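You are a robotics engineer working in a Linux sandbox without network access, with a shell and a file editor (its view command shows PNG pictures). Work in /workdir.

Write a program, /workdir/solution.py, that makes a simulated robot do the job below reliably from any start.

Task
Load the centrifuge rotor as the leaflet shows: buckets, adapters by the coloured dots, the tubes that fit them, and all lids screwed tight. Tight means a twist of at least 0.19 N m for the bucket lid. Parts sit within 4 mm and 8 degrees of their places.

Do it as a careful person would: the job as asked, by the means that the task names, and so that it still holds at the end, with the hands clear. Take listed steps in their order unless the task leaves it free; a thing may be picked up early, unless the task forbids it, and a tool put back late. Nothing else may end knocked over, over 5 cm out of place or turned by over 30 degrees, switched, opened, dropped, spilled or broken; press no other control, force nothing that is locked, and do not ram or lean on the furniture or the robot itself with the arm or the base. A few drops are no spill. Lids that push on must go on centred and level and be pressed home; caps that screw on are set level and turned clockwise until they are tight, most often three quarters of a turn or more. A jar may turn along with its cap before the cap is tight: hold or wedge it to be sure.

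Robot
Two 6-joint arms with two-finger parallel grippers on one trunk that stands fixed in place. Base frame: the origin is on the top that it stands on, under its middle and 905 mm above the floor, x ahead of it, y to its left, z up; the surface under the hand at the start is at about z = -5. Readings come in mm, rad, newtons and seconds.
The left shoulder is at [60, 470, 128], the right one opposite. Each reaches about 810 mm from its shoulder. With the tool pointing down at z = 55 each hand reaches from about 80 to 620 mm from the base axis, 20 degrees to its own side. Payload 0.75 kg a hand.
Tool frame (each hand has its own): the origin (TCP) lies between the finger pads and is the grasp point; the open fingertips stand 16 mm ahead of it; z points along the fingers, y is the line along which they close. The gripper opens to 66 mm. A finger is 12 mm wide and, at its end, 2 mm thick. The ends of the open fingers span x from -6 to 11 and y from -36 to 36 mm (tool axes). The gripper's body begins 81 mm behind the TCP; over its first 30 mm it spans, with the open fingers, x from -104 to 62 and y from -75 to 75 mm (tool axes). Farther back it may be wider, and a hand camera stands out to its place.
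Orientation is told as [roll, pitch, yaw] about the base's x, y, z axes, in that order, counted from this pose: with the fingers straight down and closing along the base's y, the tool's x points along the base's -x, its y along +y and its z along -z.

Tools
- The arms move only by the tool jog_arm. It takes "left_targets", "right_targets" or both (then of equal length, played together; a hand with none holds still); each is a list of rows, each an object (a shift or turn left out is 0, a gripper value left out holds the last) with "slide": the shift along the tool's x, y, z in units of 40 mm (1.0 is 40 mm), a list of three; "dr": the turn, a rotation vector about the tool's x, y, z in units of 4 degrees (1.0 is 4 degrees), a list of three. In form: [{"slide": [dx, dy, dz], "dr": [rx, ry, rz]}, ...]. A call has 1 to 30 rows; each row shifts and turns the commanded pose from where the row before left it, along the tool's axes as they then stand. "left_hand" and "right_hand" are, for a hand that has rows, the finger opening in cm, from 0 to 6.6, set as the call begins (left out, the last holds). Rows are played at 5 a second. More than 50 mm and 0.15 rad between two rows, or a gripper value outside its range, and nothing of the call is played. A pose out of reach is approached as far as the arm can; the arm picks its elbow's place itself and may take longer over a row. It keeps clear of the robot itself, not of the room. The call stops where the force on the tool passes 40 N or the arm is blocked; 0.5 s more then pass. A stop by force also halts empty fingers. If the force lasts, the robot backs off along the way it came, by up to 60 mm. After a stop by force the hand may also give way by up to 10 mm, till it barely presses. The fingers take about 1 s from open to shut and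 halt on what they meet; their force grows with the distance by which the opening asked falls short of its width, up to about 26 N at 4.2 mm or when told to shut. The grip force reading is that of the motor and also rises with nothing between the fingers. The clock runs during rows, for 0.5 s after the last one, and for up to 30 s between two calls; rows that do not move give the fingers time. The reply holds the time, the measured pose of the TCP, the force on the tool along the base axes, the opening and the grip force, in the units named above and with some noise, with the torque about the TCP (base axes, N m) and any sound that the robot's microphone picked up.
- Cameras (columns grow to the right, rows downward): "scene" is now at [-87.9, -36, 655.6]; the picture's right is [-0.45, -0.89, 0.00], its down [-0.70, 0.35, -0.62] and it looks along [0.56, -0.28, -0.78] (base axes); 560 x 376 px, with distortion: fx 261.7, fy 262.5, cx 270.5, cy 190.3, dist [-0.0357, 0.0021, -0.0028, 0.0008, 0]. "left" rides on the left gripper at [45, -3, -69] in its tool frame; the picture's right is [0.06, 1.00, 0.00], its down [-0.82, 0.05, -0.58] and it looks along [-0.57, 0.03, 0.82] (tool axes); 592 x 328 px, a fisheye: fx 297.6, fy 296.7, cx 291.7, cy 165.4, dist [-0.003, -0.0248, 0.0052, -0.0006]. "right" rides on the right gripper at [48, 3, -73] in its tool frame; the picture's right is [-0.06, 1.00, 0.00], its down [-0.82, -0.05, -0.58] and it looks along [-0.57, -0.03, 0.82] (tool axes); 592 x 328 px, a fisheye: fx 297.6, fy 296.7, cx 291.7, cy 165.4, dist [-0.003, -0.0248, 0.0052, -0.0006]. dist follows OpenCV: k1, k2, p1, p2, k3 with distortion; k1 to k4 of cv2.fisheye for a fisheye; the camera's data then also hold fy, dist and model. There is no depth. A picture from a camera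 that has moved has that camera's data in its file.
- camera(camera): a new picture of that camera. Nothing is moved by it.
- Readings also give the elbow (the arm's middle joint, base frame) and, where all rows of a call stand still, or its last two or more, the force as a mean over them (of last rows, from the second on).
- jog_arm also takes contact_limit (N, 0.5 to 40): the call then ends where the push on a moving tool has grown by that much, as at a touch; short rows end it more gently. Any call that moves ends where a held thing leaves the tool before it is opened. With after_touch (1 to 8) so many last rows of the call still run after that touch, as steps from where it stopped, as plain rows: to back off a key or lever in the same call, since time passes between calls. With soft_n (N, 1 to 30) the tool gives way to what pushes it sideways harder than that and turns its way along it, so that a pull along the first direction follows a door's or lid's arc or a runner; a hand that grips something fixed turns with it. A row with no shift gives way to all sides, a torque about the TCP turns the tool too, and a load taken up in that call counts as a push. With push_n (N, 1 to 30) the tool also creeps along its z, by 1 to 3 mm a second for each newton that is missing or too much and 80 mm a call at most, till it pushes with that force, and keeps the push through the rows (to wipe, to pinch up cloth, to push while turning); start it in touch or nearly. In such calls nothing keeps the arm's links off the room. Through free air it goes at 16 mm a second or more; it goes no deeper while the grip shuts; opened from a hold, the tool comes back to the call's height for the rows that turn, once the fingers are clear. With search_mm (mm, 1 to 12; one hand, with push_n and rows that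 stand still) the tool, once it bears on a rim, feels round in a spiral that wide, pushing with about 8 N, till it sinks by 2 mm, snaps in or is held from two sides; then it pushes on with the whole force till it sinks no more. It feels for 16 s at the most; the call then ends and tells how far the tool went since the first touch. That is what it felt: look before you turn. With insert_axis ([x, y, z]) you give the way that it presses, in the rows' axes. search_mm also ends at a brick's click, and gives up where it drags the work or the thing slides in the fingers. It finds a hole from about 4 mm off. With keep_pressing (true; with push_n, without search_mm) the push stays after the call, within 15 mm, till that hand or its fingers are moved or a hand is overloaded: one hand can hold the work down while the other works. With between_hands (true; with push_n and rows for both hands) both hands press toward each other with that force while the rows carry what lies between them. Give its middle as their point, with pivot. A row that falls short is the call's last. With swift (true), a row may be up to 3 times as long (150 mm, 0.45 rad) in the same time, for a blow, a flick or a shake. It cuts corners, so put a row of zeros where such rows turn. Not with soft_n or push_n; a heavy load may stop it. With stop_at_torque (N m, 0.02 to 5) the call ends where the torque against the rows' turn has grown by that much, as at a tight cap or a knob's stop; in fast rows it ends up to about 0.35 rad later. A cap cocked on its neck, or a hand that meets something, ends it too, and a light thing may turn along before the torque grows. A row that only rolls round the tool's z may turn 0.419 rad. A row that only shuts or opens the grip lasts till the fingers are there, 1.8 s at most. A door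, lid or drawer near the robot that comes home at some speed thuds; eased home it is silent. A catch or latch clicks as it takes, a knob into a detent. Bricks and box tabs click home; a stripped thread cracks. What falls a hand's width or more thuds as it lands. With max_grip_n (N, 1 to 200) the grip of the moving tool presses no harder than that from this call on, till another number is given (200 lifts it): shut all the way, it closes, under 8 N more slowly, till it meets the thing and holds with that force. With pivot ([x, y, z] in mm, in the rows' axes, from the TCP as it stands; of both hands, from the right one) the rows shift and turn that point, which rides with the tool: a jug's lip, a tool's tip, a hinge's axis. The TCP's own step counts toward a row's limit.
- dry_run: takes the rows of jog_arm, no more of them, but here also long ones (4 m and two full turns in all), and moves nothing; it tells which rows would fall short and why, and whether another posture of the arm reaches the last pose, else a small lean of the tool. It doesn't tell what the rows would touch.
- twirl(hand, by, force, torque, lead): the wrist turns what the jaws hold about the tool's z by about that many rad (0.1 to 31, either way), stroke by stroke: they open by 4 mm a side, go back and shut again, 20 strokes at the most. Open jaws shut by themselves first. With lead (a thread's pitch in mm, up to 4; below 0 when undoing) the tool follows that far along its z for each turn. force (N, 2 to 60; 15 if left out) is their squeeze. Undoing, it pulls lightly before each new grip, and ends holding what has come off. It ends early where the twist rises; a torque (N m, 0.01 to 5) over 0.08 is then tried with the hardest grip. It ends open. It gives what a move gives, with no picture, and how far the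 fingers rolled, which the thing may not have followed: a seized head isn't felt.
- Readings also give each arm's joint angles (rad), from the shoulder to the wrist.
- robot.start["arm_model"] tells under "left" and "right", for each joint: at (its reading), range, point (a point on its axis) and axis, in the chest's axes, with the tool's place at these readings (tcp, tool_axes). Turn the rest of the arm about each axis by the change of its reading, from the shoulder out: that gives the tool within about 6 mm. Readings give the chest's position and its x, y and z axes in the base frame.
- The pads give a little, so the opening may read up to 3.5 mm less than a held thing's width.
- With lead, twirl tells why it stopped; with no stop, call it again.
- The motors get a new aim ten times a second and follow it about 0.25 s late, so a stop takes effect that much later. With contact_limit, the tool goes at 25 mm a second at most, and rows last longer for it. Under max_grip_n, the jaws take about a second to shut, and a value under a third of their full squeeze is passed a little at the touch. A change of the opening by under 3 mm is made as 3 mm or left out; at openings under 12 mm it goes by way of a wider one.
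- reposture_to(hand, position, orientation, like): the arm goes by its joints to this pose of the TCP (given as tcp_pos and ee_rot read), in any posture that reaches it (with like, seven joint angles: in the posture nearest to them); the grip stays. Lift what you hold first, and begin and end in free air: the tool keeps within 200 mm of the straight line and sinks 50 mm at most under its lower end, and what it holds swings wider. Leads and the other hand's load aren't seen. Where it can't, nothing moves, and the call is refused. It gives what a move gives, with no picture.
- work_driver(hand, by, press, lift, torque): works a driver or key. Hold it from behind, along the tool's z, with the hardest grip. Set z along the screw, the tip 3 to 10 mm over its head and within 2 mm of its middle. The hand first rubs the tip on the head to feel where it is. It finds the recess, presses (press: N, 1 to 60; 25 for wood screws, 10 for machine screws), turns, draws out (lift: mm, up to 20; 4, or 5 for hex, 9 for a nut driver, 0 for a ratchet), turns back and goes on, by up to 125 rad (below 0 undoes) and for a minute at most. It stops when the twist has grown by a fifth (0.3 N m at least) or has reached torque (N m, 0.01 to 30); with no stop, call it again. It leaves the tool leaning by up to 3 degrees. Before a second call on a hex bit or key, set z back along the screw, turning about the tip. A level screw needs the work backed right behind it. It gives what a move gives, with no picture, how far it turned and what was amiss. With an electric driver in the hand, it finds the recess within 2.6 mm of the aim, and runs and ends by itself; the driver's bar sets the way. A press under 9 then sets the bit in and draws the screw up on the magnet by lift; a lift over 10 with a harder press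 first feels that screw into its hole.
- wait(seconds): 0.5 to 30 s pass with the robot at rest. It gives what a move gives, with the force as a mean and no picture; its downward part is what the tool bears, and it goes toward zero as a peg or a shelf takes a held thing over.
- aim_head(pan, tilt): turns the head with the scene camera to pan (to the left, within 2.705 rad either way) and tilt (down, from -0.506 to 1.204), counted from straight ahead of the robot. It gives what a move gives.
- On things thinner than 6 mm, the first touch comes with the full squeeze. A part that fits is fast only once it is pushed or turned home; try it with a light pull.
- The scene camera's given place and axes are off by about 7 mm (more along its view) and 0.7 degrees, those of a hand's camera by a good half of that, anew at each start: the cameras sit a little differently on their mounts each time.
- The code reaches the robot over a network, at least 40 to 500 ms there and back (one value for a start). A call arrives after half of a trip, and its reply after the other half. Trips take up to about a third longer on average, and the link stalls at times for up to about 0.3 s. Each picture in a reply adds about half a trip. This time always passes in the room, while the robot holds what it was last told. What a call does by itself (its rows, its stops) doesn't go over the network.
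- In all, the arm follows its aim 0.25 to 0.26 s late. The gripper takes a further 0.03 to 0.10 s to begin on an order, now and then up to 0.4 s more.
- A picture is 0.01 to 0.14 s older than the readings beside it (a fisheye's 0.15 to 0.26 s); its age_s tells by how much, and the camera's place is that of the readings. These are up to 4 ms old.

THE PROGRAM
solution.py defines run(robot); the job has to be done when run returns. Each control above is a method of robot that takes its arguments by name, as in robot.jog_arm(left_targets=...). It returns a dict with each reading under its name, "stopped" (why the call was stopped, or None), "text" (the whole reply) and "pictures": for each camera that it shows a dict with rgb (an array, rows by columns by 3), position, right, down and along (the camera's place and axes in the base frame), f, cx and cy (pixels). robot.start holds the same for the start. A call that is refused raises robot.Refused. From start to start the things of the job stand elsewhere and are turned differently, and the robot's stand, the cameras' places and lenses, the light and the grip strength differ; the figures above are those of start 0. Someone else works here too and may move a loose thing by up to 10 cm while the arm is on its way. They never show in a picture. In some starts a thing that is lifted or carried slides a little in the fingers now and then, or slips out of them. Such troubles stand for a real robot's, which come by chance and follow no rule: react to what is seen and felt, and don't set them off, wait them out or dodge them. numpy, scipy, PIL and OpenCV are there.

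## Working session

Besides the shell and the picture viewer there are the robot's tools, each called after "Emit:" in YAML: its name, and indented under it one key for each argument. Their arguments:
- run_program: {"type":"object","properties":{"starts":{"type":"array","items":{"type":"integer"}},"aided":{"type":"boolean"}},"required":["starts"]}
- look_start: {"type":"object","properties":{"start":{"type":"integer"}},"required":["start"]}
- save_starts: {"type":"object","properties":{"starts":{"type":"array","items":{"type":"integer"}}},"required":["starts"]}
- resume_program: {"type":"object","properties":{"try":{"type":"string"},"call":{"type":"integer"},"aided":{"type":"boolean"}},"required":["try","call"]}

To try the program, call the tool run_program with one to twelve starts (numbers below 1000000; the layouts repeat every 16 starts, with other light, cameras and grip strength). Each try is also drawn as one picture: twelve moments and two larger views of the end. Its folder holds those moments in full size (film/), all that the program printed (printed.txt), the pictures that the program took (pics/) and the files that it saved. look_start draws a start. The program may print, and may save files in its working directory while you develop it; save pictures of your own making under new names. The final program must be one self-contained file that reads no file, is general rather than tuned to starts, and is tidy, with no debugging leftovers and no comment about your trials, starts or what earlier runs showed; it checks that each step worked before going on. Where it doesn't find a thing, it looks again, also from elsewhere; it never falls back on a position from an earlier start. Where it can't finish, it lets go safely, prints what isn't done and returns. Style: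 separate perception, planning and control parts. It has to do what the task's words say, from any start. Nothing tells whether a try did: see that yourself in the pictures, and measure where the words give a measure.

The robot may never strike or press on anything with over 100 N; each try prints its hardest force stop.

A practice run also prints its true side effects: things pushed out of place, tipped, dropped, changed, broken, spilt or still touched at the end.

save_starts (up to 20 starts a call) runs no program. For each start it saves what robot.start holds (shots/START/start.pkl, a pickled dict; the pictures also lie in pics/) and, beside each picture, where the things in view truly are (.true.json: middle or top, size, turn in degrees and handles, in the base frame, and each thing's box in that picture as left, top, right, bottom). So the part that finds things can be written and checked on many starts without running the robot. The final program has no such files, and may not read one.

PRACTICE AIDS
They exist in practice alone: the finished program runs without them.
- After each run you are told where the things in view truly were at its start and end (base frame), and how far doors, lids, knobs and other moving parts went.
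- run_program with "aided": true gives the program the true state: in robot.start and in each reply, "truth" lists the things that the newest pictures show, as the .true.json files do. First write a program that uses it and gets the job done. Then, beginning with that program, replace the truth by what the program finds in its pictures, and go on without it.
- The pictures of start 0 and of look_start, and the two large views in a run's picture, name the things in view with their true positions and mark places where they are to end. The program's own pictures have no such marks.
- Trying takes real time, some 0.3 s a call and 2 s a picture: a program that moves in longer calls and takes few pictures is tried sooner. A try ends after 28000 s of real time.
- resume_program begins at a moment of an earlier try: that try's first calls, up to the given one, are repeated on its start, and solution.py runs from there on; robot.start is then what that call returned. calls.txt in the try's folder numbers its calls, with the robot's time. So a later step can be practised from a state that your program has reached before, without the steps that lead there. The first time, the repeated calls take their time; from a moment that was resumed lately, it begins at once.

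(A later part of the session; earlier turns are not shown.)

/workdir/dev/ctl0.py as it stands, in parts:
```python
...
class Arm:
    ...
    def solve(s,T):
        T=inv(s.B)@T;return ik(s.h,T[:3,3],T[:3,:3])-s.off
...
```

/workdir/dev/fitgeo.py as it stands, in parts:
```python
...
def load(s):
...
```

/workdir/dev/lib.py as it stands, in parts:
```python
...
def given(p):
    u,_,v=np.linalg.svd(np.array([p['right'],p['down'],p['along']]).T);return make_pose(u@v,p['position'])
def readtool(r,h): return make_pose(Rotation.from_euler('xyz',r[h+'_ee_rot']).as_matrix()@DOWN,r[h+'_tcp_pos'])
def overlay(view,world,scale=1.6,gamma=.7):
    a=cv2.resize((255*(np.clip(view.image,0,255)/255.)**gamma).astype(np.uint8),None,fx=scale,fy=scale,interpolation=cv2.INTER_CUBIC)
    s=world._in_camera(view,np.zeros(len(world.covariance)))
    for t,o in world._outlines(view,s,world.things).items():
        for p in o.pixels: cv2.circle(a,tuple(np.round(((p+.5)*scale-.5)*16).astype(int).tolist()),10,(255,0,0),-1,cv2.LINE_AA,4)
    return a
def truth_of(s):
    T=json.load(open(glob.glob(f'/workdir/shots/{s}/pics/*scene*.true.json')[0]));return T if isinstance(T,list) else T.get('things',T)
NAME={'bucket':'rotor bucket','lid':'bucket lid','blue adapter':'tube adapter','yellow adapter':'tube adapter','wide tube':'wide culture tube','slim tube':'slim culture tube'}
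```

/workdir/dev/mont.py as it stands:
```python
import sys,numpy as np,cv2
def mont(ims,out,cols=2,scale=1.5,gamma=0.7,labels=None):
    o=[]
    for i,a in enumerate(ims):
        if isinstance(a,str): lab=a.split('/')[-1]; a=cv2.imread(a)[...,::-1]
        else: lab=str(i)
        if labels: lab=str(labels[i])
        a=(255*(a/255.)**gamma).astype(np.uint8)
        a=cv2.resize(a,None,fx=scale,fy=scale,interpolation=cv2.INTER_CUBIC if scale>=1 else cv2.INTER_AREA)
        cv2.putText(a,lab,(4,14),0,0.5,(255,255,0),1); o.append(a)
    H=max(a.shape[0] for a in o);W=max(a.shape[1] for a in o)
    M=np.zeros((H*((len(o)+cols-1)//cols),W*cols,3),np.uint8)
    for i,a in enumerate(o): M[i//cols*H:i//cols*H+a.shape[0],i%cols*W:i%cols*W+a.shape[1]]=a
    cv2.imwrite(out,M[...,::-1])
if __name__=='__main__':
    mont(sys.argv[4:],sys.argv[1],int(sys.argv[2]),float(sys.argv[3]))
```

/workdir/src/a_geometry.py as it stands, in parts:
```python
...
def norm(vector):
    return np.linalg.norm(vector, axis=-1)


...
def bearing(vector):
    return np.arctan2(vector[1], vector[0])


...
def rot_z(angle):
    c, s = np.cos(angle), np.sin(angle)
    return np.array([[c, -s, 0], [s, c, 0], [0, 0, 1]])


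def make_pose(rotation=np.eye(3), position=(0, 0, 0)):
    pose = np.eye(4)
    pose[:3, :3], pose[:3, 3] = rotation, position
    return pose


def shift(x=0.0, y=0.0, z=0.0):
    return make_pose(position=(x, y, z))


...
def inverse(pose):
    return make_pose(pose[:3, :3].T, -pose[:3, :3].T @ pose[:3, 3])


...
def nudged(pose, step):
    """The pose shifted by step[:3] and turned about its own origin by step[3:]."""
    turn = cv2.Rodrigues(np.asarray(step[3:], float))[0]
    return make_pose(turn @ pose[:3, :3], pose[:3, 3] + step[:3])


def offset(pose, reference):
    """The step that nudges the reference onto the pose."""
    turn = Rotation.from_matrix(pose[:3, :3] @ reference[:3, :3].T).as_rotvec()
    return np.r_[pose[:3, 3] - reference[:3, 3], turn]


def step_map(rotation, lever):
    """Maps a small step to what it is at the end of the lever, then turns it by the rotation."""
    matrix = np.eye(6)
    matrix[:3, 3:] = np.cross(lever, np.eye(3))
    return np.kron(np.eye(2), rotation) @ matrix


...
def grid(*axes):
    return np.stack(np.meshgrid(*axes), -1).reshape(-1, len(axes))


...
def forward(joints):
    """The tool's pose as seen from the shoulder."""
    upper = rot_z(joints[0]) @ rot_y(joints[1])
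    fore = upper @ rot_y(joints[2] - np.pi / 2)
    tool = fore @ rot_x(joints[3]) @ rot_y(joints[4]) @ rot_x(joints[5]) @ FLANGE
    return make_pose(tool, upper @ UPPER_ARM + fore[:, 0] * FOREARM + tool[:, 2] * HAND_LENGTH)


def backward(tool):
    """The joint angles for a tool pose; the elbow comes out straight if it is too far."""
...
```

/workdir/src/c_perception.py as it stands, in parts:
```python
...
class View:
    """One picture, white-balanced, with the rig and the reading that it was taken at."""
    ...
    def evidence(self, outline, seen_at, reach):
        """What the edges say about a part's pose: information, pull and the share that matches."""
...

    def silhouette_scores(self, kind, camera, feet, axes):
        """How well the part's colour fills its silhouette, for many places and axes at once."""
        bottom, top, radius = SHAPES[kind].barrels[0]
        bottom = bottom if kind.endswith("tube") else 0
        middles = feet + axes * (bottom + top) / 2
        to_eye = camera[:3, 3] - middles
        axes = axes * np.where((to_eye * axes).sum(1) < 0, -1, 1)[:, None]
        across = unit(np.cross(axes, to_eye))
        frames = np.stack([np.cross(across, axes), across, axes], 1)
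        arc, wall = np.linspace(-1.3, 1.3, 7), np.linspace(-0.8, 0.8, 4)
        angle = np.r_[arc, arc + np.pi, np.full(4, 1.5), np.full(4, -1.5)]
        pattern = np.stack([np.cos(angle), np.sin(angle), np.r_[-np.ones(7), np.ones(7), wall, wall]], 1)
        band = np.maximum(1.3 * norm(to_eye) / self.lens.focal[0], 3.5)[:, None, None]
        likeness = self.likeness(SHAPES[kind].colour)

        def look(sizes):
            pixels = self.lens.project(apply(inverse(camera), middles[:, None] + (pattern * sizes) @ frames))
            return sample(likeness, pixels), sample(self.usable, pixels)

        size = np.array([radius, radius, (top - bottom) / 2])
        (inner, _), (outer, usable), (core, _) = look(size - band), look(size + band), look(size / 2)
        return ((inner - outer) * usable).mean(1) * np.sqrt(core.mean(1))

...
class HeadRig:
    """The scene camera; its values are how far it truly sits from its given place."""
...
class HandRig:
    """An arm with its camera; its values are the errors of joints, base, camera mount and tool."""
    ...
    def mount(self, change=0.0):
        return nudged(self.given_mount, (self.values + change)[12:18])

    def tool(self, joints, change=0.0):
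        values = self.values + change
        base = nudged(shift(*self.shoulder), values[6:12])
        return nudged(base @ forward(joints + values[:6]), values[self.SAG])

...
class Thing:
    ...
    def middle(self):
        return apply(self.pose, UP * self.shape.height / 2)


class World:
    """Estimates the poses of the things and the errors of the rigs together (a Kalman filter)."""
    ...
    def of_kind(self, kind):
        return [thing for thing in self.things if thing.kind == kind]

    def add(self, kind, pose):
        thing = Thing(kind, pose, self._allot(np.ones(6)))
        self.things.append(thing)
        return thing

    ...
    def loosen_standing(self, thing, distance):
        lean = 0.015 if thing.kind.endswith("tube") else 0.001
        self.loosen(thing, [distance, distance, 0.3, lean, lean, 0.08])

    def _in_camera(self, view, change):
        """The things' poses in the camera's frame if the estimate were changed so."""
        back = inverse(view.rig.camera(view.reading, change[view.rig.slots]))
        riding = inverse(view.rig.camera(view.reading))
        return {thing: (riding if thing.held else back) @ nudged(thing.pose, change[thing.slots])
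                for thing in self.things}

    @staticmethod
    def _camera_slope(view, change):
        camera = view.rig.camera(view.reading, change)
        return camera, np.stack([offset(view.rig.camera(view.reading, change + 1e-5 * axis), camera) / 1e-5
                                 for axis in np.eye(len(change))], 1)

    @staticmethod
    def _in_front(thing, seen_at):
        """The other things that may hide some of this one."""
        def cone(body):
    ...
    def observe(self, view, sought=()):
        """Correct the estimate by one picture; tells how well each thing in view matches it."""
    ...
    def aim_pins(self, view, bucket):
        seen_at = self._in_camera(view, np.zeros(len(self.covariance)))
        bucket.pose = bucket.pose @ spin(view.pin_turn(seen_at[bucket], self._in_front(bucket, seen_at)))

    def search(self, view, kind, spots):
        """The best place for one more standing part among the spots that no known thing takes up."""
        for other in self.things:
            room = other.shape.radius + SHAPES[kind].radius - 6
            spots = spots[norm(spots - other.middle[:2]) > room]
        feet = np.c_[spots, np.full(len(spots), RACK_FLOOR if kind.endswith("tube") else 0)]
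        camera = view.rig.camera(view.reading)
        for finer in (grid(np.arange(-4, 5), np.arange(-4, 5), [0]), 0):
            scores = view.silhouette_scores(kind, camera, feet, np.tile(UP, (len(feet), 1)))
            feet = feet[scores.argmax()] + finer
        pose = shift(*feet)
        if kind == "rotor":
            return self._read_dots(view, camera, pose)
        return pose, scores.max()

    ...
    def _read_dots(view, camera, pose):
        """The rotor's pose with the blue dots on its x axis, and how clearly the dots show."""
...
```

```bash
cd /workdir && python3 - <<'E'
p='src/c_perception.py';s=open(p).read()
a=s.index('    def search(self, view, kind, spots):');b=s.index('    @staticmethod\n    def _read_dots')
s=s[:a]+'''    def search(self, view, kind, spots, ignore=()):
        """Poses of standing parts of this kind at spots that no known thing takes up, best first."""
        shape, camera = SHAPES[kind], view.rig.camera(view.reading)
        known = [thing for thing in self.things if thing not in ignore]
        for other in known:
            spots = spots[norm(spots - other.middle[:2]) > other.shape.radius + shape.radius - 6]
        others = [(other.kind, inverse(camera) @ other.pose) for other in known]
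        feet = np.c_[spots, np.full(len(spots), RACK_FLOOR if kind.endswith("tube") else 0)]
        scores = view.silhouette_scores(kind, camera, feet, np.tile(UP, (len(feet), 1)))
        freedom = step_map(camera[:3, :3].T, np.zeros(3)) * [5, 5, 2, 0.01, 0.01, 0.05]
        found = []
        for _ in range(10):
            best = scores.argmax()
            if scores[best] < 0.08:
                break
            pose, colour = shift(*feet[best]), scores[best]
            if kind == "rotor":
                pose, colour = self._read_dots(view, camera, pose)
            seen_at, match = view.fit(kind, inverse(camera) @ pose, freedom @ freedom.T, others)
            if match > 0.6 and colour > (0.08 if kind == "lid" else 0.25):
                found.append((match + colour / 2, camera @ seen_at))
            scores[norm(feet - feet[best]) < 1.2 * shape.radius + 5] = 0
        poses = []
        for _, pose in sorted(found, key=lambda entry: -entry[0]):
            pose = make_pose(rot_z(bearing(pose[:, 0])), (*pose[:2, 3], feet[0, 2]))
            if all(norm(pose[:2, 3] - other[:2, 3]) > 1.8 * shape.radius for other in poses):
                poses.append(pose)
        return poses

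'''+s[b:]
s=s.replace('''    def silhouette_scores(self''','''    def fit(self, kind, seen_at, covariance, others):
        """Fit one part to the edges near it; gives its pose and the share of its edges that match."""
        start, match = seen_at, 0.0
        for reach in (6, 4, 2.5, 2):
            outline = self.outline(kind, seen_at, others)
            if len(outline.cues) < 20:
                return seen_at, 0.0
            information, pull, match = self.evidence(outline, seen_at, reach)
            pull = pull + information @ offset(seen_at, start)
            seen_at = nudged(start, np.linalg.solve(np.eye(6) + covariance @ information, covariance @ pull))
        return seen_at, match

    def silhouette_scores(self''')
open(p,'w').write(s)
E
cat >> dev/lib.py <<'E'
def survey0(w,v):
    out=''
    for kind,n in WANTED.items():
        spots=grid(np.arange(180,500,8),np.arange(-480,480,8)) if kind=='rotor' else w.things[0].pose[:2,3]+grid(np.arange(-200,200,4),np.arange(-440,440,4))
        P=w.search(v,kind,spots);out+=' %s %d'%(kind[:4],len(P))
        for p in P[:n]: t=w.add(kind,p);w.loosen_standing(t,20)
    return out
E
cat > dev/t_survey.py <<'E'
exec(open('/workdir/dev/lib.py').read())
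ims=[]
for s in [int(a) for a in sys.argv[1:]] or [0,1,2,3,4,5,6,7,8,10,11,12,13,14,15]:
    d=pickle.load(open(f'/workdir/shots/{s}/start.pkl','rb'));T=truth_of(s);t0=time.time()
    head=HeadRig();w=World([head]);p=d['pictures']['scene'];v=View(p,head,given(p));out=survey0(w,v)
    t1=time.time();m=w.observe(v);t2=time.time()
    for t in w.of_kind('bucket'): w.aim_pins(v,t)
    E=np.array([min((t.middle-x['centre'] for x in T if x['name']==NAME[t.kind]),key=norm) for t in w.things[1:]])
    print(s,out,'max',norm(E-np.median(E,0)).max().round(1),'yaw',(np.degrees(bearing(w.things[0].pose[:,0]))+45-T[0]['yaw']).round(1),np.array([np.degrees(bearing(t.pose[:,0]))-T[0]['yaw'] for t in w.of_kind('bucket')]).round(),'min match %.2f'%min(m.values()),'%.1f %.1f %.1f'%(t1-t0,t2-t1,time.time()-t2))
    ims.append(overlay(v,w,2.5)[200:850,200:1150])
mont(ims[:4],'/workdir/tmp/a.png',2,1,1)
E
python3 dev/t_survey.py
cat > dev/t_filter.py <<'E'
exec(open('/workdir/dev/lib.py').read())
cal=pickle.load(open('/workdir/tmp/cal.pkl','rb'));ims=[];M={}
for s in (0,6,8):
    L=pickle.load(open(f'/workdir/runs/004_start{s}/log.pkl','rb'));d=L['start'];T=d['truth']
    head=HeadRig();rigs={h:HandRig(SHOULDERS[h],inverse(readtool(d,h))@given(d['pictures'][h])) for h in SHOULDERS};w=World([head,*rigs.values()])
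    p=d['pictures']['scene'];v=View(p,head,given(p));survey0(w,v);w.observe(v)
    for t in w.of_kind('bucket'): w.aim_pins(v,t)
    fz=T[0]['foot_top_z'][0]
    for h in ('right','left'):
        E=[(e['reply']['pictures'][h],L['log'][i-1]['reply']) for i,e in enumerate(L['log']) if e['tag']=='view' and e['args']['camera']==h];rig=rigs[h]
        Q=[backward(shift(*-SHOULDERS[h])@readtool(r,h)) for p,r in E];c=cal[s,h]
        ref=[shift(z=-fz)@nudged(shift(*SHOULDERS[h]),c[1])@forward(q+c[0]) for q in Q];out='';t0=time.time()
        for k,(p,r) in enumerate(E):
            v=View(p,rig,Q[k],66);m=w.observe(v)
            for t,x in m.items(): M.setdefault(t.kind,[]).append(x)
            if k in(0,1,3,5,7,11,19,35):
                ch=np.zeros(24);ch[18:]=-rig.values[18:];e=np.array([offset(rig.tool(q,ch),T_) for q,T_ in zip(Q,ref)])
                out+=' %d:%.1f/%.2f(%.2f)'%(k,np.sqrt((e[:,:3]**2).sum(1).mean()),np.degrees(np.sqrt((e[:,3:]**2).sum(1).mean())),max(m.values(),default=0))
            if k==7: m7=offset(rig.mount(),c[2])[:3]
            if k==30: ims.append(overlay(v,w))
        print(s,h,out,m7,offset(rig.mount(),c[2])[:3],'%.2f'%((time.time()-t0)/36))
    E=np.array([min((t.middle-x['centre'] for x in T if x['name']==NAME[t.kind]),key=norm) for t in w.things[1:]]);print(E.mean(0),E.std(0))
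for k,x in M.items(): print(k,len(x),np.percentile(x,[1,5,25,50,90]))
mont(ims[:4],'/workdir/tmp/a.png',2,1,1)
E
python3 dev/t_filter.py
```

```text
0  roto 1 blue 2 yell 2 wide 2 slim 2 buck 4 lid 4 max 13.6 yaw -0.2 [-0.  1. -5.  5.] min match 0.79 1.4 0.2 0.2
1  roto 1 blue 2 yell 2 wide 2 slim 2 buck 5 lid 4 max 6.4 yaw 0.1 [-1.  4. -6. -3.] min match 0.82 1.3 0.2 0.2
2  roto 1 blue 2 yell 2 wide 1 slim 2 buck 5 lid 4 max 12.2 yaw 0.6 [ -1.   0.  -4. -10.] min match 0.80 1.2 0.2 0.2
3  roto 1 blue 2 yell 2 wide 2 slim 2 buck 4 lid 4 max 11.6 yaw 0.1 [-1. -5. -6. -8.] min match 0.78 1.3 0.2 0.2
4  roto 1 blue 2 yell 2 wide 2 slim 2 buck 5 lid 4 max 10.6 yaw 0.4 [-1.  0. -8. -4.] min match 0.77 1.3 0.2 0.2
5  roto 1 blue 2 yell 2 wide 2 slim 2 buck 5 lid 4 max 8.4 yaw 0.5 [ 10. -12.   3. -18.] min match 0.77 1.3 0.2 0.2
6  roto 1 blue 2 yell 2 wide 3 slim 2 buck 6 lid 4 max 7.9 yaw 0.3 [ 2. -1.  1. -2.] min match 0.77 1.3 0.2 0.2
7  roto 1 blue 2 yell 2 wide 2 slim 2 buck 5 lid 4 max 12.3 yaw 0.8 [ 2.  2. -4.  5.] min match 0.75 1.3 0.2 0.2
8  roto 1 blue 2 yell 2 wide 2 slim 2 buck 7 lid 4 max 7.7 yaw 0.7 [2. 6. 1. 9.] min match 0.80 1.3 0.2 0.2
10  roto 1 blue 2 yell 2 wide 2 slim 2 buck 6 lid 4 max 5.9 yaw 0.3 [ 8.  1.  4. -2.] min match 0.76 1.3 0.2 0.2
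11  roto 1 blue 2 yell 2 wide 2 slim 2 buck 4 lid 4 max 10.0 yaw 0.6 [ 1. -1. -7. 12.] min match 0.78 1.2 0.2 0.2
12  roto 1 blue 2 yell 2 wide 2 slim 2 buck 4 lid 4 max 6.6 yaw -0.6 [-7. -6. -5.  5.] min match 0.81 1.3 0.2 0.2
13  roto 1 blue 2 yell 2 wide 2 slim 2 buck 5 lid 4 max 11.1 yaw 0.3 [-4. -6. 14.  9.] min match 0.81 1.3 0.2 0.2
14  roto 1 blue 2 yell 2 wide 2 slim 2 buck 4 lid 4 max 9.6 yaw -0.0 [ 2. -2. -8.  6.] min match 0.76 1.3 0.2 0.2
15  roto 1 blue 2 yell 2 wide 2 slim 2 buck 4 lid 4 max 7.4 yaw 0.2 [ -1.   1.  -2. -10.] min match 0.82 1.3 0.2 0.2
0 right  0:11.4/0.89(1.00) 1:13.1/0.57(0.99) 3:12.6/0.38(1.00) 5:12.3/0.34(0.99) 7:12.2/0.34(1.00) 11:12.1/0.30(1.00) 19:12.2/0.32(0.99) 35:12.0/0.30(1.00) [ 0.5   0.02 -0.57] [0.16 0.11 0.04] 0.17
0 left  0:8.9/0.37(0.90) 1:9.8/0.62(0.86) 3:8.4/0.46(0.95) 5:8.6/0.32(0.98) 7:8.6/0.36(1.00) 11:8.5/0.39(0.89) 19:8.7/0.38(0.88) 35:8.8/0.42(0.93) [-0.26  1.39  1.8 ] [ 0.4   0.38 -0.04] 0.17
[10.36 -0.25  0.94] [1.55 0.53 0.32]
6 right  0:3.8/0.58(0.99) 1:2.4/0.38(0.94) 3:2.7/0.21(0.97) 5:2.6/0.23(0.98) 7:2.5/0.22(0.97) 11:2.8/0.18(1.00) 19:2.8/0.17(0.97) 35:2.5/0.16(1.00) [ 1.03 -0.52  0.05] [ 0.23 -0.    0.43] 0.17
6 left  0:4.2/0.35(0.96) 1:4.5/0.29(0.94) 3:2.0/0.27(1.00) 5:1.9/0.27(1.00) 7:1.6/0.22(1.00) 11:1.7/0.20(0.97) 19:1.7/0.17(1.00) 35:1.8/0.16(1.00) [-0.23  0.26 -0.54] [ 0.29  0.1  -0.53] 0.17
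[ 0.42 -1.26  3.94] [1.53 0.98 0.28]
8 right  0:5.3/0.56(0.98) 1:3.7/0.30(0.96) 3:3.7/0.34(1.00) 5:2.9/0.15(1.00) 7:2.9/0.15(0.96) 11:2.8/0.18(0.99) 19:2.8/0.15(1.00) 35:2.9/0.15(1.00) [ 0.46 -0.67 -0.36] [ 0.36 -0.13  0.12] 0.16
8 left  0:4.5/0.59(1.00) 1:5.0/0.44(1.00) 3:6.4/0.40(0.92) 5:4.5/0.43(0.94) 7:3.7/0.44(1.00) 11:2.8/0.43(1.00) 19:2.6/0.44(1.00) 35:2.6/0.45(1.00) [ 1.43 -0.11 -2.3 ] [ 0.21  0.48 -0.01] 0.17
[ 2.78 -0.79 -0.31] [0.33 0.5  0.36]
rotor 186 [0.82 0.86 0.93 0.96 1.  ]
blue adapter 141 [0.73 0.82 0.89 0.94 1.  ]
yellow adapter 124 [0.79 0.83 0.9  0.97 1.  ]
wide tube 57 [0.82 0.85 0.89 0.92 0.96]
bucket 503 [0.36 0.57 0.84 0.91 0.99]
lid 384 [0.46 0.59 0.73 0.78 0.88]
slim tube 57 [0.76 0.78 0.87 0.91 0.96]
```

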